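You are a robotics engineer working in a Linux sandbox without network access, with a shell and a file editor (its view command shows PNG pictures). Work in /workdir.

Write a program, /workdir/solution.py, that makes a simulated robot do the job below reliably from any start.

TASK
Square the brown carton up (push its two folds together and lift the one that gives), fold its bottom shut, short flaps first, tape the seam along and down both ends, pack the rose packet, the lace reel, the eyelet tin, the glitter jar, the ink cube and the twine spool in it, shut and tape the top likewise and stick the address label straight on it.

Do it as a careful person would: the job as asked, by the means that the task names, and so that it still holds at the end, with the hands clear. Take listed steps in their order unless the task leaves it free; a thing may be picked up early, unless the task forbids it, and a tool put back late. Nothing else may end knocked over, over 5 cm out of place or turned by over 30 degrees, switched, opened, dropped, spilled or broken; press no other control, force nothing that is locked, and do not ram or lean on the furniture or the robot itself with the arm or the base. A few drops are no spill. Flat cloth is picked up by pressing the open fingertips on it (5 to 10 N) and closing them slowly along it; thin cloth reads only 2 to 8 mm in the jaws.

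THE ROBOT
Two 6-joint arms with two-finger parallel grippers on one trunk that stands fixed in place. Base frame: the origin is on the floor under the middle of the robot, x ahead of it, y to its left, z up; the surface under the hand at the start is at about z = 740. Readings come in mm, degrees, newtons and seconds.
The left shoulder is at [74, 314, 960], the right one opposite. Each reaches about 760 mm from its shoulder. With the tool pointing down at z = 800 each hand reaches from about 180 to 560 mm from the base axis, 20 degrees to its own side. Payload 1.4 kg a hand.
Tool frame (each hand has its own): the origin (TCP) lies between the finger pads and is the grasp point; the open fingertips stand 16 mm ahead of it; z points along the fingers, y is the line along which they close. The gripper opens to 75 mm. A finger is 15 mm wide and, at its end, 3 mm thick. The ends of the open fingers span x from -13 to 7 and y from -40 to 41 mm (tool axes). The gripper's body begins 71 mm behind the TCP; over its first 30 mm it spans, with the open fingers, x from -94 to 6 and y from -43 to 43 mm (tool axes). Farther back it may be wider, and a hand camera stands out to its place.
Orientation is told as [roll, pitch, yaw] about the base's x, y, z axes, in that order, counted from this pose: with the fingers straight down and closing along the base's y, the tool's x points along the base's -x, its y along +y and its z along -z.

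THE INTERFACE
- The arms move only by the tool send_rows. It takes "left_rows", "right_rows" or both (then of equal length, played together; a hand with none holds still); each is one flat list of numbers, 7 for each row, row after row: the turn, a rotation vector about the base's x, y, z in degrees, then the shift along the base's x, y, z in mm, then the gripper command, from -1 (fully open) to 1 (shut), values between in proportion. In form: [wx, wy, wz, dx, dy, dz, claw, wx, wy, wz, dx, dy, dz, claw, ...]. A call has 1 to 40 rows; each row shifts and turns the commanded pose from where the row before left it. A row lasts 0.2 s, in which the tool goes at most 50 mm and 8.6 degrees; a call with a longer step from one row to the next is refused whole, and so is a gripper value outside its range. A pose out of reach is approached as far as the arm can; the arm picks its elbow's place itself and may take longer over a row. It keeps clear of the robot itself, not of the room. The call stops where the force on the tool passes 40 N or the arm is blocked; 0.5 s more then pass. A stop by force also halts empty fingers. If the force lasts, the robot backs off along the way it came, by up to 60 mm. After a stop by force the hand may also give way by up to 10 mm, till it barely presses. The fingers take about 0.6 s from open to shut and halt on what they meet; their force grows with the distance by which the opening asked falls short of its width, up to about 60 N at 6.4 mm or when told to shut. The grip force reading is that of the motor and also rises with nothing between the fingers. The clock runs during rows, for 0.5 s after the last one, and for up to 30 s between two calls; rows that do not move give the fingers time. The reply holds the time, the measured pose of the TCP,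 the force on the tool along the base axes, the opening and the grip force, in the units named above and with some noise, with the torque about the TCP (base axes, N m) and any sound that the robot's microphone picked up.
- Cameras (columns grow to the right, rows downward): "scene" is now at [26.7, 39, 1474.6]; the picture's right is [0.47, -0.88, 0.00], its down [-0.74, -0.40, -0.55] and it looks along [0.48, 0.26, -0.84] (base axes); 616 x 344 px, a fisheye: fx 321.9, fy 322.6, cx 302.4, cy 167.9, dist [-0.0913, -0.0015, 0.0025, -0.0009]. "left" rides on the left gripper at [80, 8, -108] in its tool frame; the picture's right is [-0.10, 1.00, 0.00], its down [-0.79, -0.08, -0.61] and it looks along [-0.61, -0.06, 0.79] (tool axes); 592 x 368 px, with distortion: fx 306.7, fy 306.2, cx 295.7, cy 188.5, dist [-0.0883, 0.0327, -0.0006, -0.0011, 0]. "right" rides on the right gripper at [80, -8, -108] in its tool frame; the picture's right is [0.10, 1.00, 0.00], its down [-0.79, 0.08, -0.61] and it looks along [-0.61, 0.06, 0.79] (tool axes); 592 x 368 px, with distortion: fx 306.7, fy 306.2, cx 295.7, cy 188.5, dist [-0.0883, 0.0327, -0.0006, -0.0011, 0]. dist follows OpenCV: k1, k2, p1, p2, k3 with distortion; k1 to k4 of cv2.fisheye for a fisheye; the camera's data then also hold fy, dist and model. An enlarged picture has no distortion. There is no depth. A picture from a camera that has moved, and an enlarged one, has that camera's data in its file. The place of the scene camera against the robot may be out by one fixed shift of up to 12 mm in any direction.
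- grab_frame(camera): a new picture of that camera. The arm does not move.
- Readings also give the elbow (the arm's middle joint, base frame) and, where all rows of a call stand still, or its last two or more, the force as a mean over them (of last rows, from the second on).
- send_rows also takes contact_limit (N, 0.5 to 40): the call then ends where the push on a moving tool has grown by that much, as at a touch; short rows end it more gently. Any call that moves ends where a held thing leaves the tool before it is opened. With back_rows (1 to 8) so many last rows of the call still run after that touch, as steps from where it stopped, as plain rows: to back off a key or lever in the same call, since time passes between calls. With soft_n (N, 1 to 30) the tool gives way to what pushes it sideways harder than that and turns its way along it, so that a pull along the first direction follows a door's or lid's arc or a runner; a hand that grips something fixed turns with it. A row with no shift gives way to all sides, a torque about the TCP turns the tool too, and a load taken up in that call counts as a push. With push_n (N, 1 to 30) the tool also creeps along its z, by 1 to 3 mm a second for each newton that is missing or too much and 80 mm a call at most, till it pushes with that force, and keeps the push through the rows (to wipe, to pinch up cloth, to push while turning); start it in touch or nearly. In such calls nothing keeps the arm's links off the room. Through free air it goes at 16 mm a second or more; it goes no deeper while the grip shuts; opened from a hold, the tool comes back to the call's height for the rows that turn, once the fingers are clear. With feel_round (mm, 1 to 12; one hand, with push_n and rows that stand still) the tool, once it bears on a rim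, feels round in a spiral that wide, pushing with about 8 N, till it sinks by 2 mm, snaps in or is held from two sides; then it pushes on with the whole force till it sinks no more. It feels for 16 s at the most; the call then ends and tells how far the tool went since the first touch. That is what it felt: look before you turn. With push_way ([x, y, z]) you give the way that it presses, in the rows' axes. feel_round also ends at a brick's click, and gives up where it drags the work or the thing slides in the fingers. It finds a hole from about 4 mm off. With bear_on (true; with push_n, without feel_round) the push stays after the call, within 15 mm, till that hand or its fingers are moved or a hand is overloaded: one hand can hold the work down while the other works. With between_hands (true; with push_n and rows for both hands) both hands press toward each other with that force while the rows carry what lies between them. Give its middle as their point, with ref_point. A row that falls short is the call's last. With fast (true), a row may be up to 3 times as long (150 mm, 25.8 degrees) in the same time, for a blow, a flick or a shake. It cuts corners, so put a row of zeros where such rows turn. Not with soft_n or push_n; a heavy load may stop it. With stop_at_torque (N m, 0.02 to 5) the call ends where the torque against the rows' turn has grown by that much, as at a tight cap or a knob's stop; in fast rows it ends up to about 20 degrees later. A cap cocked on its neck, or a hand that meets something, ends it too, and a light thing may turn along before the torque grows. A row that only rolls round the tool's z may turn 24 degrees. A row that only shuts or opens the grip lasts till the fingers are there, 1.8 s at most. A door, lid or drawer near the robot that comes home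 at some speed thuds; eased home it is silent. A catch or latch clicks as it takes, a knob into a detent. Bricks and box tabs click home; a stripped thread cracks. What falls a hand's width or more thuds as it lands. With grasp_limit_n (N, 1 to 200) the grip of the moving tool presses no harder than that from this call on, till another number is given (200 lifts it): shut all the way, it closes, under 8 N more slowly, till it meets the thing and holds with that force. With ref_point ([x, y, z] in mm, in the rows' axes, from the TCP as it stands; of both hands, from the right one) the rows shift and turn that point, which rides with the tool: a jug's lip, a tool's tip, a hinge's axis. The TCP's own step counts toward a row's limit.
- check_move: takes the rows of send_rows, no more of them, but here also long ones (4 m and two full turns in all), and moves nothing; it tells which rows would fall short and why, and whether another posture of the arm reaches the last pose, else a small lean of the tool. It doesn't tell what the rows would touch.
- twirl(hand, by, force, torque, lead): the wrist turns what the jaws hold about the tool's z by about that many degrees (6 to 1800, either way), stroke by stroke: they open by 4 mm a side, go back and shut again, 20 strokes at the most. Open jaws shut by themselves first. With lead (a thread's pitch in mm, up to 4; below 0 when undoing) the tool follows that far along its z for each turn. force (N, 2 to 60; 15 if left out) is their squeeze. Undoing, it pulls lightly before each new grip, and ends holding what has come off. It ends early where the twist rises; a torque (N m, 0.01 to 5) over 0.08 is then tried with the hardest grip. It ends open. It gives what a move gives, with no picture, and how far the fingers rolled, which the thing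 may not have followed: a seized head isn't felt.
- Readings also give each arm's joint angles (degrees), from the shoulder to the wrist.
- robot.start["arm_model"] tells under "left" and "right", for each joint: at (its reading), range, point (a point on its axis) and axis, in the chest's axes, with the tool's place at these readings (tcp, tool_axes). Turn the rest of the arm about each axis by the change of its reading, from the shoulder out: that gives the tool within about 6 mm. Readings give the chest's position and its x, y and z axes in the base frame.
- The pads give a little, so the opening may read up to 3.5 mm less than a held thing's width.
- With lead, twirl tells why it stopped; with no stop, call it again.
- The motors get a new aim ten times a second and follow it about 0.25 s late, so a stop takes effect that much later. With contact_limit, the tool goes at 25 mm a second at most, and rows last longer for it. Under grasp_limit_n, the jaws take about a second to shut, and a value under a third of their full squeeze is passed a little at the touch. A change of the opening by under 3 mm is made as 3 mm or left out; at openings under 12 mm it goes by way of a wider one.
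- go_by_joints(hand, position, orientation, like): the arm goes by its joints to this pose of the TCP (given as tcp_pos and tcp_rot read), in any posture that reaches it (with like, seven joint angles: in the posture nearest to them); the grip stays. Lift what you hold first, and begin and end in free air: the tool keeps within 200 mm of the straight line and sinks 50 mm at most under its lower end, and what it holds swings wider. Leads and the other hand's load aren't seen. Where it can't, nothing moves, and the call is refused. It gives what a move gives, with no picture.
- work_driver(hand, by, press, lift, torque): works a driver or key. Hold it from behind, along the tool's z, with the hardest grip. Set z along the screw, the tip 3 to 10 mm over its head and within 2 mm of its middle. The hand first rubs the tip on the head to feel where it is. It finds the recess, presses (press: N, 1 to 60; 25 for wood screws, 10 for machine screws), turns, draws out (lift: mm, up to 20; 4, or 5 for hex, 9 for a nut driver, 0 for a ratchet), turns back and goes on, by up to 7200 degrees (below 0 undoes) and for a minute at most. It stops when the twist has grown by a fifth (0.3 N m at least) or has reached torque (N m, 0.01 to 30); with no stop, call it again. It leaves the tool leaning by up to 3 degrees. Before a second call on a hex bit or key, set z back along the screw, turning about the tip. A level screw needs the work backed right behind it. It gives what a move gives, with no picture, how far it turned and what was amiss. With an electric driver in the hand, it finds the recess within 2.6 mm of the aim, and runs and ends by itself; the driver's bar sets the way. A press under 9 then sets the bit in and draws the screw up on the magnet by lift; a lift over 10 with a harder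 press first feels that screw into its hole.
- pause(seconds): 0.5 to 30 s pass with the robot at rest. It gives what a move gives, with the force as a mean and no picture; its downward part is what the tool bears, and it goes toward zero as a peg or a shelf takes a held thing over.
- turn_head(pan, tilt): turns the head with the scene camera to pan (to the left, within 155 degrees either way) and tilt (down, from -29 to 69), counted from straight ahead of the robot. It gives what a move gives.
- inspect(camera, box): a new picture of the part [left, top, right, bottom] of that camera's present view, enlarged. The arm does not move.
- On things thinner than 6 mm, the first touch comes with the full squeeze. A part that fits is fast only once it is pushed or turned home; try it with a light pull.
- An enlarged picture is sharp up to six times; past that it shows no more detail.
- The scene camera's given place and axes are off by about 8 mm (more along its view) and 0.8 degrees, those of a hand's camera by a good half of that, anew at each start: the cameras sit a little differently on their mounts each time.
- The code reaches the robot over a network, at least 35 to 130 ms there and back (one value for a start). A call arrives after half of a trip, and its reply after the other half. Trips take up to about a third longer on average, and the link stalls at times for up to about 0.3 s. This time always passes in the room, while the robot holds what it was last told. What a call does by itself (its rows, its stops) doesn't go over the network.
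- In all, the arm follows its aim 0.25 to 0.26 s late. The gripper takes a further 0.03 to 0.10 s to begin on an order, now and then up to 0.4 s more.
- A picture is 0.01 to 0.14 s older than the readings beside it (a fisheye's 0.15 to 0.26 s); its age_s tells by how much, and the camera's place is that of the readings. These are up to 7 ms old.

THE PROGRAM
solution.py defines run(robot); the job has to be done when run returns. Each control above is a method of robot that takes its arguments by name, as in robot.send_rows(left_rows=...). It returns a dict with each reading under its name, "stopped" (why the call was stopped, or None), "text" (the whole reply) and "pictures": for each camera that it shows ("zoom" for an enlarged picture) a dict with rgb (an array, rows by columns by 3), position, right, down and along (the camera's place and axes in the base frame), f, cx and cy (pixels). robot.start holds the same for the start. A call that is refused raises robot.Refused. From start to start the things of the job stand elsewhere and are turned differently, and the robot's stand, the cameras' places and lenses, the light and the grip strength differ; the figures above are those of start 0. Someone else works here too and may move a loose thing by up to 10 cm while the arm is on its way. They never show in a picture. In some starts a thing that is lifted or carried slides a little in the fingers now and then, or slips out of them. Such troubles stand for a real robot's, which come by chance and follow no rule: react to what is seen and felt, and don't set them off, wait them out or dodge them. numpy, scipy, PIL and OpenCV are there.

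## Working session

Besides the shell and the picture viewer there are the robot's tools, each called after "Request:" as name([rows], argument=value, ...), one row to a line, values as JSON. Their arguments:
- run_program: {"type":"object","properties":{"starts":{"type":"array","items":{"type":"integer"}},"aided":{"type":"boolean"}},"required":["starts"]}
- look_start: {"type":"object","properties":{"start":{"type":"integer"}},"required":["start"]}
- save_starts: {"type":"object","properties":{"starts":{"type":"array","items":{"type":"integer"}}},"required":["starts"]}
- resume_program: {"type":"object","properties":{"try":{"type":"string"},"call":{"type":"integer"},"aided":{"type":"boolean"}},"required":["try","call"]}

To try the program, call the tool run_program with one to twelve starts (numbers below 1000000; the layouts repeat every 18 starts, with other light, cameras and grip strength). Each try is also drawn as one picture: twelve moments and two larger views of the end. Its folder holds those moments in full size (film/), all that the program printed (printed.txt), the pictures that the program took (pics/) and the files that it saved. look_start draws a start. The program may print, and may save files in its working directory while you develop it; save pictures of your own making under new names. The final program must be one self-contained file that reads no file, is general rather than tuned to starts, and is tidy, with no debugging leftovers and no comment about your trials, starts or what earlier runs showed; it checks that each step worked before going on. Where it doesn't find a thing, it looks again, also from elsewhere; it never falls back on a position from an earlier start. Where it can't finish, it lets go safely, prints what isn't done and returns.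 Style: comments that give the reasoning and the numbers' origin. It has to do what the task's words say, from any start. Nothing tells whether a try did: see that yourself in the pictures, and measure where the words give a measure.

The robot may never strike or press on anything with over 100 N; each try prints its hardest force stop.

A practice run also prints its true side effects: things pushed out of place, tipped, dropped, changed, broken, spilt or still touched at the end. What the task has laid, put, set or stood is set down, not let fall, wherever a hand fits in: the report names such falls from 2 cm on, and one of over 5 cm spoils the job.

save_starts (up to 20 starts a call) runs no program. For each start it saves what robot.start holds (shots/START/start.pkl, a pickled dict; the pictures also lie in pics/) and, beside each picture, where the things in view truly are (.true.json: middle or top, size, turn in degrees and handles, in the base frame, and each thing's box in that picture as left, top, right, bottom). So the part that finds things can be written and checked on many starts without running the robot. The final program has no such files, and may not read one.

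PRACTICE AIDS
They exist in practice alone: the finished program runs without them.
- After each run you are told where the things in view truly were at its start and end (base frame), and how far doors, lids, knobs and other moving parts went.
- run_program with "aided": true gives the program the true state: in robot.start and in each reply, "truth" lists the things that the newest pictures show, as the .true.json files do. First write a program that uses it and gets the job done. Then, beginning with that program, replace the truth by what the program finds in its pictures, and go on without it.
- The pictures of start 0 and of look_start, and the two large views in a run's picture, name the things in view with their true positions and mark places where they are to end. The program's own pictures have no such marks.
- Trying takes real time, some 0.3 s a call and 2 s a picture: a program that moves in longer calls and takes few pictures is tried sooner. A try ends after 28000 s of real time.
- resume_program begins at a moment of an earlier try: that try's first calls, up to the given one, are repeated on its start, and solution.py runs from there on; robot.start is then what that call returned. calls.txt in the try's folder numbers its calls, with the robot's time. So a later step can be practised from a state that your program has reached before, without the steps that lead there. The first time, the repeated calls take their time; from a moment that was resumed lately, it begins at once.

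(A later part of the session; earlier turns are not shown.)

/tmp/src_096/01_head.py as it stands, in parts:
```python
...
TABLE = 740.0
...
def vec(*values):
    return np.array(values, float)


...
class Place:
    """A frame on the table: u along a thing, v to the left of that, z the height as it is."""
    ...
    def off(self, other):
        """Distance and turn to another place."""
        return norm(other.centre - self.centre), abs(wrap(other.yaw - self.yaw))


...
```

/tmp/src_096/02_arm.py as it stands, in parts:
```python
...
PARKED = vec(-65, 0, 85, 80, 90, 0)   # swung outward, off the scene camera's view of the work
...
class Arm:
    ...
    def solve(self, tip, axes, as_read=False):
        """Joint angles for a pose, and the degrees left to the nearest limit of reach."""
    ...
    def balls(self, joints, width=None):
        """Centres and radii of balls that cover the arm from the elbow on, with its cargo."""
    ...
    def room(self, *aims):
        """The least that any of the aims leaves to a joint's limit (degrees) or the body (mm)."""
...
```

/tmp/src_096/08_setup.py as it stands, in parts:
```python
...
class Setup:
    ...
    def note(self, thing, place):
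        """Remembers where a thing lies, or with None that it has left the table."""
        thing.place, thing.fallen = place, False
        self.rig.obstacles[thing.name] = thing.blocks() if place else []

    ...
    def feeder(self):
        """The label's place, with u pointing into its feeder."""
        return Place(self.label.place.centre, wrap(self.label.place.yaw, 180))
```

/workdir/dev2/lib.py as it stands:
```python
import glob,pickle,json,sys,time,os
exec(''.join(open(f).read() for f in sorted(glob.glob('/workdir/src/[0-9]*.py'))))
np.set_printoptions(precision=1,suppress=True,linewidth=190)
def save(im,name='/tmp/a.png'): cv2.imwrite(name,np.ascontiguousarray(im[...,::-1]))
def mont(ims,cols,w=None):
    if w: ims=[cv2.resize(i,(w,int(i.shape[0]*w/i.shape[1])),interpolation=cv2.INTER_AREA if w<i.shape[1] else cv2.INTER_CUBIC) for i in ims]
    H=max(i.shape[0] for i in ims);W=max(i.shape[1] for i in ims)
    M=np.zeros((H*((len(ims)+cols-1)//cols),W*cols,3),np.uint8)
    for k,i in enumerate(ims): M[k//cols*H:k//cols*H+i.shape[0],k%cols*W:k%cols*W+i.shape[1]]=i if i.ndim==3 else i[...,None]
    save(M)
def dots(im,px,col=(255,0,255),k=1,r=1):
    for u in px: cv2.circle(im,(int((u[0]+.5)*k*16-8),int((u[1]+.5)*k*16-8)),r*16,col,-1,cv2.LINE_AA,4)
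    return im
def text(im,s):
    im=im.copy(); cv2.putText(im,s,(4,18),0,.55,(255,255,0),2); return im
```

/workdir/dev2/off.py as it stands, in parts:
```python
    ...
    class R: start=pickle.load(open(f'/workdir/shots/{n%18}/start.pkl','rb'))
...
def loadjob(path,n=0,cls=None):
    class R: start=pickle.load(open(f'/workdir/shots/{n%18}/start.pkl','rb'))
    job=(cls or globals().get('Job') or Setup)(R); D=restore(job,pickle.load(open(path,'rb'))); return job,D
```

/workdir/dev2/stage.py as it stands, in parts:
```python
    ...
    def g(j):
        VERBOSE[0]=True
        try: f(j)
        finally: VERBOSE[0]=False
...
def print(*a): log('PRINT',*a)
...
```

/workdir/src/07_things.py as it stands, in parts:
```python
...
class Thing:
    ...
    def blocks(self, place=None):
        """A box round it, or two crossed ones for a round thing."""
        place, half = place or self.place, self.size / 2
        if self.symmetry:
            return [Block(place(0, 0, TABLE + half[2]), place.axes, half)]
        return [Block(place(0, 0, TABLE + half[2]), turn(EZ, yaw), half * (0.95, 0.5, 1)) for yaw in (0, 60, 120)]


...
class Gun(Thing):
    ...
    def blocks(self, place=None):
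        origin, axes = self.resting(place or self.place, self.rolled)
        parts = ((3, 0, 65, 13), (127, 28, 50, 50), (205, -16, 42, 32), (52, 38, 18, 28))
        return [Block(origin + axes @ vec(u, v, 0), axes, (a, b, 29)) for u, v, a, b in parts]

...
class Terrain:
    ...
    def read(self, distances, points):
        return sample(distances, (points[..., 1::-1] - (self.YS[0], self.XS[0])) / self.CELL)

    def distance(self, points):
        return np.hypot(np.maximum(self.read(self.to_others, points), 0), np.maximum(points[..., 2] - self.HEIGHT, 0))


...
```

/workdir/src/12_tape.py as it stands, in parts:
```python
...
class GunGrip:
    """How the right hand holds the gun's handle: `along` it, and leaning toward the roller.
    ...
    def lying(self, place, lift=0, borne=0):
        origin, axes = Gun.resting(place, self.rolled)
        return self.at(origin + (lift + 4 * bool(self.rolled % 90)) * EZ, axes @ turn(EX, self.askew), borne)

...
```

```bash
cd /workdir; cat src/02_arm.py src/03_rig.py
```

```text
# ----------------------------------------------------------------------------------- arms

# The left arm as robot.start["arm_model"] gives it, at the joint angles REFERENCE: a point
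# on each joint's axis, then the middle between the fingertips.  The right arm mirrors it.
REFERENCE = vec(0, 0, 90, 0, 90, 0)
JOINT_POINTS = vec((60, 300, 919), (80, 300, 960), (80, 300, 1224), (325, 300, 1284),
                   (399, 300, 1284), (434, 300, 1284), (581.3, 300, 1240))
TOOL_AT_REFERENCE = vec((0, 0, 1), (0, 1, 0), (-1, 0, 0))
LOWEST, HIGHEST = vec(-148, -88, 2, -88, 2, -118), vec(173, 118, 175, 88, 178, 118)
TIP_AHEAD = 16.0                      # of the TCP; all aims here are for the fingertips
FULL_OPEN = 75.0
PARKED = vec(-65, 0, 85, 80, 90, 0)   # swung outward, off the scene camera's view of the work

# Degrees per N m.  GIVE is how far a joint's reading yields to a load (measured by pressing
# on the table); SAG is the bending beyond the reading, a first guess for the calibration.
GIVE = vec(0.1, 0.1, 0.15, 2.6, 3.8, 5.0)
SAG = vec(0.04, 0.04, 0.05, 0.3, 0.5, 0.4)
PLAY = vec(0, 0, 0, 0.17, 0.17, 0)    # degrees that the wrist's gears shift when a load turns over
LINK_MASSES = (1.47, 0.98, 0.47, 0.4, 0.8)     # kg, upper arm to gripper


class Aim:
    """Where a hand is to rest, and the force and torque that it exerts there."""

    def __init__(self, tip, axes, force=ZERO, torque=ZERO):
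        self.tip, self.axes, self.force, self.torque = tip, axes, force, torque

    def pushing(self, force, point=None):
        """The same aim with one more force, exerted at `point` or else at the tips."""
        lever = ZERO if point is None else (point - self.tip) / 1000
        return Aim(self.tip, self.axes, self.force + force, self.torque + np.cross(lever, force))

    def shifted(self, shift):
        return Aim(self.tip + shift, self.axes, self.force, self.torque)

    def back(self, distance):
        return Aim(self.tip - distance * self.axes[:, 2], self.axes)

    def slack(self):
        return Aim(self.tip, self.axes)

    def toward(self, other, share):
        def mix(a, b):
            return a + share * (b - a)
        axes = spin(share * turn_between(self.axes, other.axes)) @ self.axes
        return Aim(mix(self.tip, other.tip), axes, mix(self.force, other.force),
                   mix(self.torque, other.torque))


def finger_offset(axes, which):
    """From the middle between the open fingertips to the tip on the tool's +y or -y side."""
    return axes @ vec(-3, 39 * which, 0)


def finger_aim(point, axes, which):
    return Aim(point - finger_offset(axes, which), axes)


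class Arm:
    """One arm.  True joint angles are the readings plus offsets plus bending under load."""

    def __init__(self, name, side):
        self.name, self.side = name, side
        self.points = JOINT_POINTS * vec(1, side, 1)
        self.pivots = vec((0, 0, -side), EY, EY, EY, (0, 0, side), (-side, 0, 0))
        self.offsets, self.sag = np.zeros(6), SAG.copy()
        self.trunk = np.eye(3), ZERO  # turn and shift from the robot's own frame to the true one
        self.reading = None           # joint angles as last read
        self.told = None              # TCP and axes as last commanded
        self.in_step = True           # with the robot, which a stop leaves with a command of its own
        self.aim = None
        self.trim = np.zeros(6)       # added to commands against joint friction
        self.jaws = FULL_OPEN         # opening asked for
        self.width = FULL_OPEN        # opening as read
        self.release()

    def take(self, thing, balls, put_back=None):
        """Notes what the hand carries, its bulk as balls (tool x, y, z and radius), and how to be rid of it."""
        self.held, self.cargo, self.put_back = thing, balls, put_back

    def release(self):
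        self.take(None, np.zeros((0, 4)))

    def chain(self, joints, as_read=False):
        """Fingertip, tool axes, joint points and joint axes, for one posture or many."""
        joints = np.asarray(joints) - REFERENCE
        turned, shift = (np.eye(3), ZERO) if as_read else self.trunk
        axes = np.broadcast_to(turned, joints.shape[:-1] + (3, 3))
        point = np.broadcast_to(turned @ self.points[0] + shift, joints.shape[:-1] + (3,))
        points, pivots = [], []
        for i in range(6):
            points.append(point)
            pivots.append(axes @ self.pivots[i])
            axes = axes @ turn(self.pivots[i], joints[..., i])
            point = point + axes @ (self.points[i + 1] - self.points[i])
        return point, axes @ TOOL_AT_REFERENCE, np.stack(points, -2), np.stack(pivots, -2)

    def solve(self, tip, axes, as_read=False):
        """Joint angles for a pose, and the degrees left to the nearest limit of reach."""
        if not as_read:
            tip, axes = (tip - self.trunk[1]) @ self.trunk[0], self.trunk[0].T @ axes
        wrist = tip - axes @ vec(44, 0, 182.3) - at_height(self.points[0], 960)
        swing = yaw_of(wrist)
        along = turn(EZ, -swing) @ axes[:, 2]
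        sideways = np.degrees(np.arcsin(np.clip(along[1], -1, 1)))
        dip = (np.degrees(np.arctan2(-along[2], along[0])) + 90) % 360 - 90
        out, up = np.hypot(*wrist[:2]) - 20 - 74 * cos(dip), wrist[2] + 74 * sin(dip)
        upper, fore = 264.0, np.hypot(245, 60)
        bend = np.arccos(np.clip((out**2 + up**2 - upper**2 - fore**2) / (2 * upper * fore), -1, 1))
        shoulder = np.degrees(np.arctan2(out, up)
                              - np.arctan2(fore * np.sin(bend), upper + fore * np.cos(bend)))
        elbow = np.degrees(bend + np.arctan2(60, 245))
        rest = (turn(EZ, swing) @ turn(EY, dip) @ turn(EZ, sideways)).T @ axes @ TOOL_AT_REFERENCE.T
        roll = np.degrees(np.arctan2(rest[2, 1], rest[1, 1]))
        joints = vec(-self.side * swing, shoulder, elbow, dip - shoulder - elbow + 90,
                     90 + self.side * sideways, -self.side * roll)
        stretch_left = (upper + fore - np.hypot(out, up)) / 2
        return joints, min((joints - LOWEST).min(), (HIGHEST - joints).min(), stretch_left)

    def torques(self, joints, aim=None):
        """Joint torques (N m) from the arm's own weight, and from what the hand exerts."""
        tip, axes, points, pivots = self.chain(joints)
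        middles = [(points[i] + points[i + 1]) / 2 for i in (1, 2, 3)]
        middles += [0.3 * points[4] + 0.7 * points[5], tip - axes @ vec(35, 0, 116)]
        weight = np.zeros((6, 3))
        for i, (mass, middle) in enumerate(zip(LINK_MASSES, middles)):
            weight[:i + 2] += np.cross(middle - points[:i + 2], -9.81 * mass * EZ) / 1000
        exerted = ZERO if aim is None else np.cross(tip - points, aim.force) / 1000 + aim.torque
        return (pivots * weight).sum(1), (pivots * exerted).sum(1)

    def error(self, load):
        """True joint angles less their readings, under these torques."""
        return self.offsets + self.sag * load + PLAY * np.tanh(load / 0.1)

    def command(self, joints, aim):
        """What to ask of the soft joints so that they truly rest at `joints` under a load."""
        weight, exerted = self.torques(joints, aim)
        return joints - self.error(weight - exerted) + GIVE * exerted + self.trim

    @property
    def load(self):
        return np.subtract(*self.torques(self.reading, self.aim))

    @property
    def joints(self):
        return self.reading + self.error(self.load)

    @property
    def pose(self):
        return Aim(*self.chain(self.joints)[:2])

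    @property
    def lag(self):
        """How far the fingertips stand from their aim."""
        return self.pose.tip - self.aim.tip

    def compliance(self):
        """Millimetres that the fingertips yield to a newton, as a matrix."""
        tip, _, points, pivots = self.chain(self.joints)
        levers = np.cross(pivots, tip - points)
        return levers.T @ (levers * np.radians(GIVE)[:, None]) / 1000

    def balls(self, joints, width=None):
        """Centres and radii of balls that cover the arm from the elbow on, with its cargo."""
        tip, axes, points, pivots = self.chain(joints)
        half = (self.width if width is None else width) / 2
        hand = [(80, 8 * self.side, -124, 22), (35, 0, -124, 16), (-44, 0, -122, 38)]
        for s in (-1, 1):
            hand += [(-5, s * (half + 2), -8, 10), (-14, s * (half + 7), -35, 20),
                     (-18, s * (half + 8), -65, 23), (-62, s * (half + 8), -68, 23),
                     (-18, s * 22, -88, 25), (-70, s * 22, -88, 25)]
        hand = np.r_[vec(*hand), self.cargo]
        elbow, wrist = points[..., 2:3, :], points[..., 3:4, :]
        forearm = elbow + vec(0, 0.35, 0.7)[:, None] * (wrist - elbow)
        motor = points[..., 4:5, :] + 72 * self.side * pivots[..., 4:5, :]     # the fifth joint's juts out
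        in_hand = tip[..., None, :] + hand[:, :3] @ np.swapaxes(axes, -1, -2)
        return (np.concatenate([forearm, points[..., 3:, :], motor, in_hand], -2),
                np.r_[52, 48, 46, 42, 32, 38, 38, hand[:, 3]])

    def body_gap(self, joints):
        """Room to the robot's own base plate, mast and shoulders, as check_move reckons it."""
        tip, axes, points, _ = self.chain(joints, as_read=True)
        hand = vec((-44, 0, -126), (80, 8 * self.side, -124), (-90, 0, -76), (0, 0, 0),
                   (-44, 43, -86), (-44, -43, -86))
        centres = np.concatenate([points[..., 2:4, :].mean(-2, keepdims=True), points[..., 3:, :],
                                  tip[..., None, :] + hand @ np.swapaxes(axes, -1, -2)], -2)
        x, y, z = np.moveaxis(centres, -1, 0)
        plate = (np.hypot(np.maximum(x - 174, 0), np.maximum(z - 853, 0))
                 + np.minimum(np.maximum(x - 174, z - 853), 0))
        mast = np.hypot(x + 35, y) - 32
        shoulder = np.hypot(np.hypot(x - 60, np.abs(y) - 300), np.maximum(z - 980, 0)) - np.where(y * self.side > 0, 66, 110)
        radii = vec(49, 33, 19, 37, 35, 16, 13, 18, 28, 28)
        return (np.minimum(np.minimum(plate, mast), shoulder) - radii).min(-1)

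    def room(self, *aims):
        """The least that any of the aims leaves to a joint's limit (degrees) or the body (mm)."""
        least = np.inf
        for aim in aims:
            joints, margin = self.solve(aim.tip, aim.axes)
            if margin > 0:
                asked = self.command(joints, aim) - self.trim
                margin = min(margin, (asked - LOWEST).min(), (HIGHEST - asked).min(),
                             self.body_gap(asked) - 5)
            least = min(least, margin)
        return least


# ---------------------------------------------------------------------------------- moves

ROW_SHIFT, ROW_TURN = 45.0, 8.0       # just inside what one row of send_rows may do
CLUTTER = TABLE + 80                  # nothing that lies on the table is taller than this


def read_pose(reply, arm):
    turned = Rotation.from_euler("xyz", reply[arm.name + "_tcp_rot"], degrees=True)
    return vec(*reply[arm.name + "_tcp_pos"]), turned.as_matrix() * vec(-1, 1, -1)


class Rig:
    """Moves the two arms to aims in the true frame, and keeps track of what they were told."""

    def __init__(self, robot):
        self.robot = robot
        self.left, self.right = self.arms = Arm("left", 1), Arm("right", -1)
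        self.obstacles = {}           # name: list of Blocks that travel keeps clear of
        self.terrain = None
        self.sounds = []
        self.read(robot.start)
        for arm in self.arms:
            self.forget_aim(arm)

    def read(self, reply):
        """Takes in a reply.  Joint angles come from the TCP's pose, which is read more finely."""
        for arm in self.arms:
            point, axes = read_pose(reply, arm)
            arm.reading = arm.solve(point + TIP_AHEAD * axes[:, 2], axes, as_read=True)[0]
            arm.width = reply[arm.name + "_gripper_width"]
        self.sounds += [line for line in reply.get("text", "").splitlines() if "heard" in line]
        self.reply = reply
        return reply

    def forget_aim(self, arm, told=None):
        """After a stop the robot goes on from where the hand is, and so must we."""
        arm.told = told or read_pose(self.reply, arm)
        arm.aim, arm.trim = None, np.zeros(6)
        arm.aim = arm.pose

    def heard(self, word):
        return sum(line.count(word) for line in self.sounds)

    def send(self, commands, **options):
        """Plays joint commands, one a row, for one arm or both; False if the robot stopped."""
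        poses = {}
        for arm, joints in commands.items():
            tips, axes = arm.chain(np.array(joints), as_read=True)[:2]
            poses[arm] = [arm.told] + list(zip(tips - TIP_AHEAD * axes[..., 2], axes))
        rows = {arm: [] for arm in commands}
        for i in range(len(joints)):
            steps = {arm: np.r_[turn_between(p[i][1], p[i + 1][1]), p[i + 1][0] - p[i][0]]
                     for arm, p in poses.items()}
            parts = 1 + int(max(max(norm(s[:3]) / ROW_TURN, norm(s[3:]) / ROW_SHIFT)
                                for s in steps.values()))
            for arm, step in steps.items():
                rows[arm] += [np.r_[step / parts, 1 - 2 * arm.jaws / FULL_OPEN]] * parts
        for first in range(0, len(rows[arm]), 40):
            lists = {arm.name + "_rows": np.round(r[first:first + 40], 4).ravel().tolist()
                     for arm, r in rows.items()}
            reply = self.read(self.robot.send_rows(**lists, **options))
            if reply["stopped"] or "out of reach" in reply["text"]:
                for arm in self.arms:                           # a stop resets the idle arm's command too
                    arm.in_step = False
                    if reply["stopped"] or arm in commands:
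                        self.forget_aim(arm)
                return False
        for arm in commands:
            arm.told = poses[arm][-1]
        return True

    def restate(self, arm, joints):
        """Rows are relative; this tells the robot outright where a hand in free air is to be."""
        tip, axes = arm.chain(joints, as_read=True)[:2]
        point, turned = tip - TIP_AHEAD * axes[:, 2], Rotation.from_matrix(axes * vec(-1, 1, -1))
        with contextlib.suppress(self.robot.Refused):
            self.read(self.robot.go_by_joints(hand=arm.name, position=point.tolist(), like=np.insert(joints, 2, 0).tolist(),
                                              orientation=turned.as_euler("xyz", degrees=True).tolist()))
            arm.told, arm.in_step = (point, axes), True

    def follow(self, paths, step=10, rest=0, may_stop=False, **options):
        """Takes hands in straight lines through lists of aims, in time with each other."""
        commands = {arm: [] for arm in paths}
        for i in range(max(map(len, paths.values()))):
            legs = {arm: (([arm.aim] + path)[min(i, len(path))], path[min(i, len(path) - 1)])
                    for arm, path in paths.items()}
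            count = 1 + int(max(max(norm(b.tip - a.tip), 3 * norm(turn_between(a.axes, b.axes)),
                                    2 * norm(b.force - a.force)) for a, b in legs.values()) / step)
            for arm, (start, end) in legs.items():
                for k in range(1, count + 1):
                    aim = start.toward(end, k / count)
                    joints, margin = arm.solve(aim.tip, aim.axes)
                    if margin < -1:
                        raise Trouble(f"the {arm.name} hand cannot reach {aim.tip.round()}")
                    commands[arm].append(np.clip(arm.command(joints, aim), LOWEST + 0.5, HIGHEST - 0.5))
        for arm, path in paths.items():
            arm.aim = path[-1]
            commands[arm] += commands[arm][-1:] * rest
        arrived = self.send(commands, **options)
        if not arrived and not may_stop:
            raise Trouble(f"a move was cut short ({self.reply['stopped'] or 'out of reach'})")
        return arrived

    def move(self, arm, *aims, **options):
        return self.follow({arm: list(aims)}, **options)

    def shift(self, arm, shift, **options):
        return self.move(arm, arm.aim.shifted(shift), **options)

    def settle(self, *arms, within=0.7):
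        """Joint friction leaves a free hand a few mm off its aim: nudge the joints until not."""
        for _ in range(4):
            off = [arm for arm in arms if norm(arm.lag) > within]
            if not off:
                return
            for arm in off:
                missing = arm.solve(arm.aim.tip, arm.aim.axes)[0] - arm.joints
                arm.trim = np.clip(arm.trim + 0.8 * missing, -3, 3)
            self.follow({arm: [arm.aim] for arm in off})

    def bear(self, arm, aim, force):
        """Presses on a surface that should lie at an aim; tells how far off it was met.

        The wrist is soft in one way only, so a hand that is told to go into a surface presses
        far harder than meant.  Hence it touches lightly first and takes that place for its aim.
        """
        self.move(arm, aim.shifted(2 * unit(force)).pushing(3 * unit(force)), step=3, rest=1)
        self.move(arm, Aim(arm.pose.tip, aim.axes).pushing(force), step=6, rest=1)
        return arm.aim.tip - aim.tip

    def lift_off(self, arm, shift):
        """Takes the force off a hand where it stands, so that it drags nothing along, and leaves."""
        here = Aim(arm.pose.tip, arm.aim.axes)
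        self.move(arm, here, here.shifted(6 * unit(shift)), step=4)
        self.move(arm, here.shifted(shift), step=25)

    def back_off(self, arm):
        """Leaves whatever a hand is touching: back along its fingers and up, as far as it reaches."""
        if min((arm.reading - LOWEST).min(), (HIGHEST - arm.reading).min()) < 1:      # no row leads off a joint's stop
            self.restate(arm, np.clip(arm.reading, LOWEST + 4, HIGHEST - 4))
            self.forget_aim(arm, arm.told)
        here = arm.pose
        if np.abs(arm.joints - PARKED).max() > 5:
            way = [here.back(back).shifted(up * EZ) for back, up in ((0, 0), (25, 5), (50, 15), (75, 40), (75, 80))]
            way = list(itertools.takewhile(lambda aim: arm.room(aim) > 0, way))
            if way:
                self.move(arm, *way, may_stop=True)

    def push_home(self, arm, most, within=2):
        """A hand that slides a load stays behind its aim: adds level force, up to `most`, till it is there."""
        for _ in range(5):
            if norm(arm.lag[:2]) < within or norm(arm.aim.force[:2]) > most:
                return
            missing = at_height(np.linalg.solve(arm.compliance()[:2, :2], -arm.lag[:2]), 0)
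            self.move(arm, arm.aim.pushing(missing * min(1, 3 / norm(missing))), rest=1)

    def grip(self, arm, opening, force=200):
        """Sets the jaws and waits for them; returns the opening as read."""
        arm.jaws = opening
        self.move(arm, arm.aim, rest=5, grasp_limit_n=force)
        return arm.width

    def wait(self, seconds):
        self.read(self.robot.pause(seconds=seconds))

    def gaps(self, arm, joints, width=None, floor=CLUTTER, ignore=()):
        """Room between an arm, in one posture or many, and each thing that it must not touch."""
        centres, radii = arm.balls(joints, width)
        other = self.right if arm is self.left else self.left
        others, other_radii = other.balls(other.joints)
        rooms = [(norm(centres[..., None, :] - others) - other_radii).min(-1), centres[..., 2] - floor]
        if self.terrain:
            rooms.append(self.terrain.distance(centres))
        rooms += [np.min([block.distance(centres) for block in blocks], 0)
                  for name, blocks in self.obstacles.items() if blocks and name not in ignore]
        return np.stack([(room - radii).min(-1) for room in rooms] + [arm.body_gap(joints)], -1)

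    def gap(self, *args, **options):
        return self.gaps(*args, **options).min(-1)

    def route(self, arm, start, end, width):
        """A free path in joint space: trees grow from both ends till they meet, then corners are cut."""
        def apart(a, b):
            return norm((a - b) * (1, 1, 1, 0.5, 0.5, 0.3))

        def passable(a, b):
            # An end of the path may lie close to the work; the margin grows away from it.
            postures = np.linspace(a, b, 3 + int(apart(a, b) / 2.5))
            allowed = [rooms + apart(postures, e)[:, None] / 3 - 1 for e, rooms in ends]
            return (self.gaps(arm, postures, width) > np.minimum(np.minimum(*allowed), 12)).all()

        def nearest(paths, posture):
            return paths[np.argmin(apart(np.array([path[-1] for path in paths]), posture))]

        ends = [(e, self.gaps(arm, e, width)) for e in (start, end)]
        if passable(start, end):
            return [start, end]
        random, trees = np.random.default_rng(0), ([[start]], [[end]])
        for i in range(3000):
            own, other = trees[i % 2], trees[1 - i % 2]
            target = start + random.random() * (end - start) + random.normal(size=6) * random.uniform(3, 45)
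            target = np.clip(target, LOWEST + 6, HIGHEST - 6)
            path = nearest(own, target)
            way = path[-1] + (target - path[-1]) * min(1, random.uniform(5, 30) / apart(target, path[-1]))
            if passable(path[-1], way):
                own.append(path + [way])
                if passable(way, nearest(other, way)[-1]):
                    corners = (own[-1] + nearest(other, way)[::-1])[::-1 if i % 2 else 1]
                    break
        else:
            raise Trouble(f"the {arm.name} arm finds no free way")
        for _ in range(40):
            i = random.integers(1, max(len(corners) - 1, 2))
            if len(corners) > 2 and passable(corners[i - 1], corners[i + 1]):
                del corners[i]
            elif len(corners) > 2:
                way = corners[i] + random.uniform(0.1, 0.5) * (corners[i + random.choice((-1, 1))] - corners[i])
                if passable(corners[i - 1], way) and passable(way, corners[i + 1]):
                    corners[i] = way
        return corners

    def travel(self, arm, aim, opening=None):
        """Swings an arm through free air to an aim, setting the jaws on the way."""
        end, margin = arm.solve(aim.tip, aim.axes)
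        if margin < 0:
            raise Trouble(f"the {arm.name} hand cannot reach {aim.tip.round()}")
        start, before = arm.joints, arm.aim
        corners = self.route(arm, start, end, max(arm.width, opening or 0))
        postures = []
        for a, b in zip(corners, corners[1:]):
            tips, axes = arm.chain(np.linspace(a, b, 9))[:2]
            swing = max(norm(turn_between(axes[i], axes[i + 1])) for i in range(8))
            count = 1 + int(8 * max(norm(np.diff(tips, axis=0)).max() / 38, swing / 7))
            postures += list(np.linspace(a, b, count + 1)[1:])
        arm.jaws = arm.jaws if opening is None else opening
        arm.aim, arm.trim = aim, np.zeros(6)
        commands = [np.clip(arm.command(joints, before.toward(aim, (i + 1) / len(postures))),
                            LOWEST + 0.5, HIGHEST - 0.5) for i, joints in enumerate(postures)]
        if not self.send({arm: commands + commands[-1:] * 2}):
            raise Trouble(f"the {arm.name} arm was stopped on its way")
        if not arm.in_step:
            self.restate(arm, commands[-1])

    def park(self, *arms):
        for arm in arms or self.arms:
            if norm(arm.aim.force) > 2 and not arm.held:            # it is pressing on something
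                self.back_off(arm)
            if np.abs(arm.joints - PARKED).max() > 5:
                self.travel(arm, Aim(*arm.chain(PARKED)[:2]))
```

```bash
cd /workdir; cat src/08_setup.py src/15_job.py; cat dev2/stage.py dev2/s1.py dev2/mk.py dev2/off.py
```

```text
# ---------------------------------------------------------------------------- getting ready

class Setup:
    """What the robot knows of the table, and how it comes to know it."""

    def __init__(self, robot):
        self.rig = Rig(robot)
        self.eyes = Eyes(self.rig)
        self.left, self.right = self.rig.arms
        *self.items, self.gun, self.label = things_of_the_job()
        self.carton = None

    def attempt(self, step, *args, tries=3):
        """Does a step; if it fails, gets the hands clear and tries again."""
        for left in reversed(range(tries)):
            try:
                return step(*args)
            except (Trouble, self.rig.robot.Refused, ValueError) as trouble:       # the last from a fit to an empty picture
                print(f"At {self.rig.reply['clock']:.0f} s: {trouble}.")
                self.withdraw()
                if not left:
                    raise

    def withdraw(self):
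        """Lets go of any flap, backs both hands off, puts back what they carry, and parks them."""
        rig = self.rig
        rig.wait(2)                                             # jaws that have lost something shut by then
        for arm in rig.arms[::-1]:                              # the left hand tends to be the one that holds
            if arm.put_back and arm.width < 15:
                arm.held.fallen = True
                arm.release()
            if 1.5 < arm.width < 6:
                rig.grip(arm, 35)
            rig.back_off(arm)
        for arm in rig.arms * 2:                                # one may have to wait for the other
            with contextlib.suppress(Trouble):
                if arm.put_back:
                    arm.put_back()
                rig.park(arm)

    def note(self, thing, place):
        """Remembers where a thing lies, or with None that it has left the table."""
        thing.place, thing.fallen = place, False
        self.rig.obstacles[thing.name] = thing.blocks() if place else []

    def note_carton(self, carton):
        self.carton = carton
        self.rig.obstacles["carton"] = carton.plates()

    def calibrate(self):
        """Both hands look at the flat carton from many postures; that shows their errors."""
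        rig, eyes = self.rig, self.eyes
        rig.park()
        rig.read(rig.robot.turn_head(**HEAD))
        eyes.latest.clear()
        rig.obstacles["back"] = [Block(vec(900, 0, 900), np.eye(3), (340, 900, 300))]
        place = eyes.find_flat_carton()
        halves = [[place(u + a, b, TABLE) for a in (-135, 135) for b in (-165, 165)] for u in (-15, 185)]
        views = [eyes.take(around=half) for half in halves]
        outline, normals = flat_outline()
        beside = place.centre + ((outline + 25 * normals) * (1, 1, 0) + TABLE * EZ) @ place.axes.T
        for arm in rig.arms:
            for joints in eyes.viewpoints(arm, place, 15):
                try:
                    rig.travel(arm, Aim(*arm.chain(joints)[:2]), FULL_OPEN)
                except Trouble:
                    continue                                    # one view less does no harm
                views.append(eyes.take(arm))
            rig.park(arm)
            eyes.learn_table([view for view in views if view.arm is arm], beside)
        if place.off(eyes.find_flat_carton())[0] > 8:
            raise Trouble("the carton was moved while the cameras looked at it")
        self.views = views
        self.note_carton(Carton(eyes.calibrate(views, place), lying=True, corner=2))
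        for arm in rig.arms:
            rig.forget_aim(arm, told=arm.told)

    def survey(self):
        """Finds everything on the table."""
        rig, eyes = self.rig, self.eyes
        rig.park()
        view = self.view = eyes.survey()
        known = self.carton.plates()
        searches = [(self.gun, vec(390, -500, 0), (220, 260), (-45, 55)), (self.label, vec(650, -280, 0), (190, 240), None)]
        for thing, centre, reach, yaws in searches + [(item, vec(470, 70, 0), (290, 420), None) for item in self.items]:
            self.note(thing, eyes.find(view, thing, centre, reach, yaws, taken=known))
            if thing.place is None:
                raise Trouble(f"the {thing.name} is not to be seen")
            if thing is not self.label:
                known += thing.blocks()
        feeder = self.feeder()
        rig.obstacles["feeder"] = [Block(feeder(25, 0, TABLE + 36), feeder.axes, (61, 63, 36))]
        rig.terrain = Terrain(eyes, view, known + rig.obstacles["feeder"])
        # The instruction card leans back from 485 mm behind the table's near edge.
        rig.obstacles["back"] = [Block(vec(rig.terrain.near_edge + 700, 0, 880), np.eye(3), (200, 900, 140))]

    def feeder(self):
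        """The label's place, with u pointing into its feeder."""
        return Place(self.label.place.centre, wrap(self.label.place.yaw, 180))


# -------------------------------------------------------------------------------- the job

class Job(Labelling):
    """Puts the steps in order.  Each begins with a look, so it can be tried again."""

    def shut_and_tape(self, centre, lift):
        for deepest in (158, 163, 166):
            self.attempt(self.bring, 90, self.carton.place.centre, lift)
            self.attempt(self.fold_shorts, deepest)
            self.attempt(self.bring, 180, centre, lift)
            if self.attempt(self.tape_shut, centre):
                return
        raise Trouble("the long flaps jam on the short ones")

    def steps(self):
        attempt = self.attempt
        return [("finding the things", lambda: (attempt(self.calibrate), attempt(self.survey))),
                ("making room", lambda: attempt(self.make_room)),
                ("squaring the carton up", lambda: attempt(self.erect, tries=4)),
                ("shutting and taping the bottom", lambda: self.shut_and_tape(self.work, 16)),
                ("turning the carton over", lambda: attempt(self.turn_over)),
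                *[(f"packing the {name}", functools.partial(attempt, self.pack, item))
                  for name in PLACES for item in self.items if item.name == name],
                # Filled, it is slid, not lifted; farther left, the gun gets down its lower near end.
                ("shutting and taping the top", lambda: self.shut_and_tape(vec(WORK_X + 12, 28, 0), 2)),
                ("putting the tape gun back", lambda: attempt(self.return_gun)),
                ("sticking the label on", lambda: attempt(self.stick_label))]


def run(robot):
    job = Job(robot)
    steps = job.steps()
    try:
        while steps:
            steps[0][1]()
            steps.pop(0)
        job.rig.park()
        print("The carton is packed, taped and labelled.")
    except (Trouble, robot.Refused, ValueError) as trouble:
        print(f"Giving up: {trouble}.  Not done: {', '.join(name for name, _ in steps)}.")
TRIES=2
ABBR=lambda n:''.join(w[0] for w in n.split()[2:])
_follow=Rig.follow
def follow(s,paths,**k):
    try: return _follow(s,paths,**k)
    finally:
        if VERBOSE[0]: log('    f',s.robot.n,*[f'{a.name[0]} {a.aim.tip} F{a.aim.force} lag{a.lag} read{vec(*s.reply[a.name+"_wrist_force"]).round()} w{a.width}' for a in paths],*s.sounds[follow.n:]); follow.n=len(s.sounds)
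follow.n=0; Rig.follow=follow; VERBOSE=[False]
def loud(f):
    def g(j):
        VERBOSE[0]=True
        try: f(j)
        finally: VERBOSE[0]=False
    return g
class Dev(TOP):
    pics=0
    def mark(s,word):
        spy=s.rig.robot
        if not spy.truth: log('  @',word,spy.n); return
        r=spy.grab_frame(camera='scene'); cv2.imwrite(f'm{spy.n:03d}_{word}.png',r['pictures']['scene']['rgb'][...,::-1]); c=spy.now.get('brown carton')
        log('  @',word,spy.n,'t%.0f'%spy.clock,*((c['centre'],c['yaw'],c['tilt']) if c else ()),*['%s=%g'%(ABBR(k),t['now']) for k,t in spy.now.items() if k.startswith('brown carton') and 'now' in t and abs(t['now'])>2 and k[13:]!='back wall'],
            *[f'| {a.name[0]} {a.lag} F{vec(*s.rig.reply[a.name+"_wrist_force"]).round()} w{a.width}' for a in s.rig.arms if np.abs(a.joints-PARKED).max()>6])
    def see_flat_carton(s):
        p=super().see_flat_carton(); log('  flat',p.centre[:2],round(p.yaw,1),s.rig.robot.now.get('brown carton',{}).get('centre')); return p
    def see_carton(s,*a,**k):
        expected=s.carton
        try: c=super().see_carton(*a,**k)
        finally:
            if hasattr(s.eyes,'seen'):
                v,px,good=s.eyes.seen; im=v.rgb.copy()
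                for p,g in zip(px,good): cv2.circle(im,(int(p[0]+.5),int(p[1]+.5)),1,(0,255,255) if g else (255,0,0),-1)
                cv2.imwrite(f'c{s.rig.robot.n:03d}.png',im[...,::-1]); pickle.dump(freeze(dict(view=v,expected=expected,a=a,hues=s.eyes.table_hues,q=[x.reading for x in s.rig.arms])),open(f'c{s.rig.robot.n:03d}.pkl','wb')); del s.eyes.seen
        log('  see',s.rig.robot.n,c.place.centre[:2],'%.1f corner %.1f'%(c.place.yaw,c.corner),vec(*c.short),vec(*c.long),'on end'*c.on_end,'score %.2f'%s.eyes.score,'off %.0f %.0f'%expected.place.off(c.place)); s.mark('seen'); return c
    def pick(s,g):
        ok=super().pick(g); log('  pick',g.thing.name,g.arm.name,g.pitch,ok,g.arm.width,'score %.2f'%s.eyes.score,s.rig.robot.n); return ok
    def attempt(s,step,*a,**k):
        r=super().attempt(step,*a,tries=TRIES); log(' ok',step.__name__,s.rig.robot.n,'t%.0f'%s.rig.robot.clock); return r
    def withdraw(s):
        log(*[l.strip()[19:60] for l in traceback.format_exc().splitlines() if l.startswith('  File')][1:]); s.mark('trouble'); super().withdraw()
    def still_there(s,arm,thing):
        old=thing.place; ok=super().still_there(arm,thing)
        if not ok or thing is s.gun: log('  still',thing.name,ok,'score %.2f'%s.eyes.score,'off %.0f %.0f'%old.off(thing.place))
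        return ok
    def survey(s):
        super().survey(); pickle.dump(freeze(s.view),open('survey.pkl','wb'))
    def taped_share(s):
        r=super().taped_share(); log('  tape share %.2f'%r,'rips',s.rig.heard('rip')); return r
    def put(s,g,p): super().put(g,p); log('  put',p.centre[:2])
    def drag(s,arm,a,b,*k): log('  drag',a.centre[:2],round(a.yaw,1),b.centre[:2],round(b.yaw,1),k); loud(lambda j:TOP.drag(s,arm,a,b,*k))(s)
def print(*a): log('PRINT',*a)
def checkpoint(job,name):
    drop=lambda d,*k:{a:b for a,b in d.items() if a not in k}
    e=drop(vars(job.eyes),'seen'); e['latest']={}
    S=dict(job=drop(vars(job),'views','view'),rig=drop(vars(job.rig),'reply'),eyes=e,arms=[vars(a) for a in job.rig.arms],n=job.rig.robot.n,name=name,truth=job.rig.robot.truth)
    pickle.dump(freeze(S),open(f'k_{name}.pkl','wb')); log('==',name,'call',S['n'],'t%.0f'%job.rig.robot.clock)
def play(robot,stages):
    spy=Spy(robot); job=Dev(spy); t0=time.time(); first=0
    if STATE: import zlib; D=restore(job,pickle.loads(zlib.decompress(base64.b64decode(STATE)))); spy.n=D['n']
    stages=stages(job)
    if STATE:
        first=[k for k,_ in stages].index(FIRST) if FIRST else [k for k,_ in stages].index(D['name'])+1
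    try:
        for name,f in stages[first:]:
            f(job); checkpoint(job,name)
            if name==LAST: break
    except Exception: log('\n'.join([l[:200] for l in traceback.format_exc().splitlines() if l.startswith('  File') or not l.startswith(' ')][-6:])); job.mark('fail'); checkpoint(job,'fail')
    log('real %.0f'%(time.time()-t0))
def _look(s,word):
    v=s.eyes.take(s.right); n=s.rig.robot.n; cv2.imwrite(f'h{n:03d}_{word}.png',v.rgb[...,::-1]); t=s.rig.robot.now.get('red tape gun')
    pickle.dump(freeze(dict(view=v,pose=s.right.pose,gun=t,hues=s.eyes.table_hues)),open(f'h{n:03d}.pkl','wb'))
    log('  look',word,n,'lag',s.right.lag,'w',s.right.width,*((t['centre'],t['handles'],t['yaw'],t['tilt']) if t else ()))
def _rolled(s,grip,u,z,e,F,drift):
    O,G=grip.gun_in(s.right.pose); p=s.seam(); d=(O+G@ROLLER-p(0,0,s.carton.top))@p.axes; r=s.rig
    log('   %3d %6.1f %5.1f %2d %-8s-> u %6.1f v %4.1f z %5.1f e %4.1f'%(r.robot.n,u,z,e,F,*d,np.degrees(np.arcsin(-G[2,0]))),drift,'L',s.left.lag.round(),*[l.split('heard')[1] for l in r.sounds[_rolled.n:]]); _rolled.n=len(r.sounds)
_rolled.n=0; Dev.look=_look; Dev.rolled=_rolled
def _packed(s,thing,v,found):
    n=s.rig.robot.n; cv2.imwrite(f'p{n:03d}.png',v.rgb[...,::-1]); box=s.crosswise(); T=s.rig.robot.now
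    pickle.dump(freeze(dict(view=v,box=box,truth=T,hues=s.eyes.table_hues,name=thing.name)),open(f'p{n:03d}.pkl','wb'))
    c=T.get('brown carton inside'); log('  found',thing.name,n,found and (found.centre-box.centre)@box.axes,'score %.2f'%s.eyes.score)
    if c: o=Place(vec(*(c.get('centre') or c.get('top'))),-90+wrap(c['yaw']+90,180)); log('  truly',*[f"| {i.name[-4:]} {(vec(*T[i.name]['centre'])-o(0,0,FLOOR+i.height/2))@o.axes} {T[i.name]['tilt']}" for i in s.items if i.name in T and norm((T[i.name]['centre']-o.centre)[:2])<130])
Dev.packed=_packed
NAMES=['find','room','square','bottom','over','spool','packet','jar','cube','tin','reel','top','gun','label']
def show(j):
    j.rig.park(); c=j.carton; v=j.eyes.take(around=[c.place(a,b,z) for a in(-170,170) for b in(-130,130) for z in (TABLE,c.top)]); cv2.imwrite(f'z{j.rig.robot.n:03d}.png',v.rgb[...,::-1])
def run(robot):
    play(robot,lambda j:[(n,lambda j,f=f:f()) for n,(_,f) in zip(NAMES,j.steps())]+[('show',show)]+MORE)
MORE=[]
#!/usr/bin/env python3
"mk.py STAGES.py [last] [run checkpoint]: joins src and the harness into solution.py"
import sys,glob,base64,zlib,re,pickle,py_compile
a=sys.argv[1:]; src=''.join(open(f).read() for f in sorted(glob.glob('/workdir/src/[0-9]*.py')))
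top=re.findall(r'^class (\w+)',src,re.M)[-1]; state=''
if len(a)>3:
    raw=open(f'/workdir/runs/{a[2]}/k_{a[3]}.pkl','rb').read(); state=base64.b64encode(zlib.compress(raw)).decode(); print('resume',a[2],'call',dict(pickle.loads(raw)[1])['n'])
d='/workdir/dev2/'
open('/workdir/solution.py','w').write(src+open(d+'spy.py').read()+f'TOP={top}\nLAST={a[1] if len(a)>1 else None!r}\nSTATE={state!r}\nFIRST={a[4] if len(a)>4 else None!r}\n'+open(d+'stage.py').read()+open(d+'s1.py').read()+(open(d+a[0]).read() if a[0]!='s1.py' else ''))
py_compile.compile('/workdir/solution.py',doraise=True)
exec(open('/workdir/dev2/lib.py').read())
_src=open('/workdir/dev2/spy.py').read().replace("_out = open('out.txt', 'w')","_out=sys.stdout"); exec(_src)
def load(path,n=0):
    class R: start=pickle.load(open(f'/workdir/shots/{n%18}/start.pkl','rb'))
    rig=Rig(R); eyes=(Eyes if 'Eyes' in globals() else Cameras)(rig)
    D=thaw(pickle.load(open(path,'rb')),{'left':rig.left,'right':rig.right,'@rig':rig,'@eyes':eyes,'@spy':R})
    return rig,eyes,D
def ring(place):
    o,n=flat_outline(); return place.centre+((o+n*25)*[1,1,0]+TABLE*EZ)@place.axes.T
NAMES=['rose packet','lace reel','eyelet tin','glitter jar','ink cube','twine spool']
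def truth_map(t,place):
    "maps true xy/yaw into my frame, given the carton in both"
    d=place.yaw-t['yaw']; return lambda o,key='centre': Place(place.centre+turn(EZ,d)@(at_height(np.ravel(o[key]),0)-at_height(t['centre'],0)),o.get('yaw',0)+d)
def loadjob(path,n=0,cls=None):
    class R: start=pickle.load(open(f'/workdir/shots/{n%18}/start.pkl','rb'))
    job=(cls or globals().get('Job') or Setup)(R); D=restore(job,pickle.load(open(path,'rb'))); return job,D
```

```bash
cd /workdir; cat > /tmp/g5.py <<'EOF'
exec(open('/workdir/dev2/off.py').read())
j,D=loadjob('/workdir/runs/096_start27/k_fail.pkl',27); g=j.gun; arm=j.right
for a in j.rig.arms: a.reading=PARKED.copy(); a.aim=None; a.aim=a.pose
print('feeder',j.feeder().centre,j.feeder().yaw, 'rest',j.gun_rest.centre,j.gun_rest.yaw,'home',j.gun_home.centre,j.gun_home.yaw, list(j.rig.obstacles), j.rig.terrain.near_edge)
for ro,x,y,yaw in [(90,577,-401,102),(90,555,-369,111),(-90,543,-341,0)]:
    g.rolled=ro; j.note(g,Place(vec(x,y,0),yaw)); R=[]
    for along,askew,side,lean in itertools.product((25,0,-25),(0,12,-12,24,-24,36,-36,48,-48),(-1,1),(25,12,0,38,-12,-25,-38)):
        grip=GunGrip(along,lean,side,ro,askew)
        aims=[grip.lying(g.place,*at) for at in ((),(90,),(45,1))]
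        rooms=[arm.room(a) for a in aims]
        if min(rooms)>-5:
            q=[arm.solve(a.tip,a.axes)[0] for a in aims]
            gaps=j.rig.gaps(arm,q,grip.opening,TABLE-8,[g.name]).min(0)
            c,r=arm.balls(q[0],grip.opening)
            R.append((min(min(rooms),gaps.min()+3),along,askew,side,lean,np.round(rooms),gaps.round(),round((g.blocks()[1].distance(c)-r).min())))
    print(ro,x,y,yaw,len(R))
    for r in sorted(R,key=lambda r:-r[0])[:8]: print('  ',*r)
EOF
python3 /tmp/g5.py
```

```text
feeder [ 624. -306.    0.] 13.633946928272735 rest [ 325. -440.    0.] 65.0 home [ 334. -509.    0.] -3.343276887610905 ['back', 'carton', 'tape gun', 'address label', 'rose packet', 'lace reel', 'eyelet tin', 'ink cube', 'glitter jar', 'twine spool', 'feeder'] 216.0
90 577 -401 102 154
   4.587720839961889 0 -12 1 -12 [23. 15. 20.] [624.   2.  92.  63. 165.  30. 546. 676. 503. 513. 597. 579.  11. 256.] -15
   4.488250451436684 -25 -12 1 -38 [39. 32. 36.] [589.   2.  95.  73. 154.   1. 530. 664. 491. 498. 585. 569.  12. 240.] -36
   3.583437231189123 0 -12 1 0 [10.  4.  8.] [658.   1.  84.  54. 188.  39. 571. 700. 526. 538. 621. 602.  14. 253.] 4
   3.2057286440642656 -25 -12 1 -25 [29. 22. 27.] [612.   0.  92.  66. 169.  11. 547. 679. 505. 514. 600. 583.  24. 253.] -30
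   2.354423614415392 0 -12 1 -25 [34. 26. 31.] [597.   3. 102.  71. 144.  12. 523. 655. 482. 490. 576. 559.  -1. 246.] -30
   1.757640495764008 -25 -12 1 -12 [17. 10. 14.] [642.  -1.  85.  58. 189.  29. 570. 700. 526. 537. 621. 603.  35. 254.] -14
   0.9061345626644766 0 0 1 -25 [11.  3.  8.] [624.  10.  85.  33. 144.   4. 522. 658. 487. 492. 579. 564.  -2. 271.] -36
   0.44120062687419903 0 -24 1 -38 [45. 45. 44.] [567.  -2. 110.  93. 129.   7. 506. 638. 465. 472. 559. 543.  -3. 207.] -29
90 555 -369 111 162
   0.7533568869916962 -25 -12 1 0 [11.  5.  9.] [654.  -2.  91.  56. 185.  22. 569. 692. 516. 531. 613. 591.   0. 253.] 12
   -0.026222120316322872 -25 -12 1 -12 [27. 20. 24.] [618.  -1. 100.  70. 163.  19. 544. 667. 491. 506. 588. 567.  -3. 253.] -14
   -1.553879415747133 -25 -24 1 -38 [54. 54. 52.] [563.  -5. 126. 107. 129.  -1. 505. 627. 450. 464. 549. 528.  -2. 193.] -29
   -1.6933251023627918 0 -24 1 -12 [55. 48. 53.] [592.  -5. 123. 107. 145.  -3. 526. 642. 464. 483. 563. 539.  -3. 218.] -7
   -2.6196616094505316 0 -24 1 0 [39. 33. 37.] [618.  -6. 114.  98. 169.  -2. 551. 667. 488. 509. 588. 563.  -4. 235.] 6
   -3.181113396265232 -25 -24 1 -25 [56. 56. 55.] [582.  -6. 123. 104. 146.  10. 524. 644. 466. 482. 565. 543.  -0. 208.] -18
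   -3.203903154059276 0 -24 1 12 [21. 16. 20.] [649.  -6. 105.  81. 195.  -4. 578. 694. 515. 536. 615. 590.  -6. 237.] 25
   -4.0005905837993225 0 -24 1 25 [-1. -3. -1.] [700.  -6.  87.  65. 223.  -7. 597. 711. 528. 565. 636. 592.  -6. 228.] 49
-90 543 -341 0 127
   21.899477501668912 -25 0 -1 25 [52. 56. 53.] [539.  19. 193. 168. 146.  24. 522. 643. 466. 481. 565. 543.  44. 148.] 63
   15.404807174934831 -25 -12 -1 25 [52. 55. 52.] [528.  12. 199. 164. 132.  14. 511. 628. 450. 472. 551. 516.  33. 147.] 60
   15.404807174934717 -25 12 -1 25 [54. 58. 55.] [553.  12. 185. 164. 155.  28. 531. 654. 476. 493. 575. 553.  49. 153.] 60
   13.41283169872895 -25 12 -1 12 [69. 64. 69.] [560.  10. 167. 146. 155.  18. 531. 658. 481. 494. 579. 558.  35. 185.] 43
   13.117335769486772 0 36 -1 25 [41. 41. 39.] [592.  10. 146. 131. 171.  11. 546. 679. 504. 514. 600. 582.  31. 188.] 42
   12.334081328604839 -25 0 -1 12 [66. 67. 68.] [545.  17. 174. 150. 146.   9. 523. 647. 471. 484. 569. 548.  27. 179.] 45
   11.385614277861691 0 36 -1 12 [43. 43. 40.] [605.   8. 129. 114. 170.  11. 545. 679. 506. 513. 601. 584.  20. 224.] 26
   11.15653864735981 0 24 -1 25 [55. 55. 53.] [573.  15. 154. 136. 164.   8. 540. 672. 497. 506. 593. 575.  29. 177.] 41
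```

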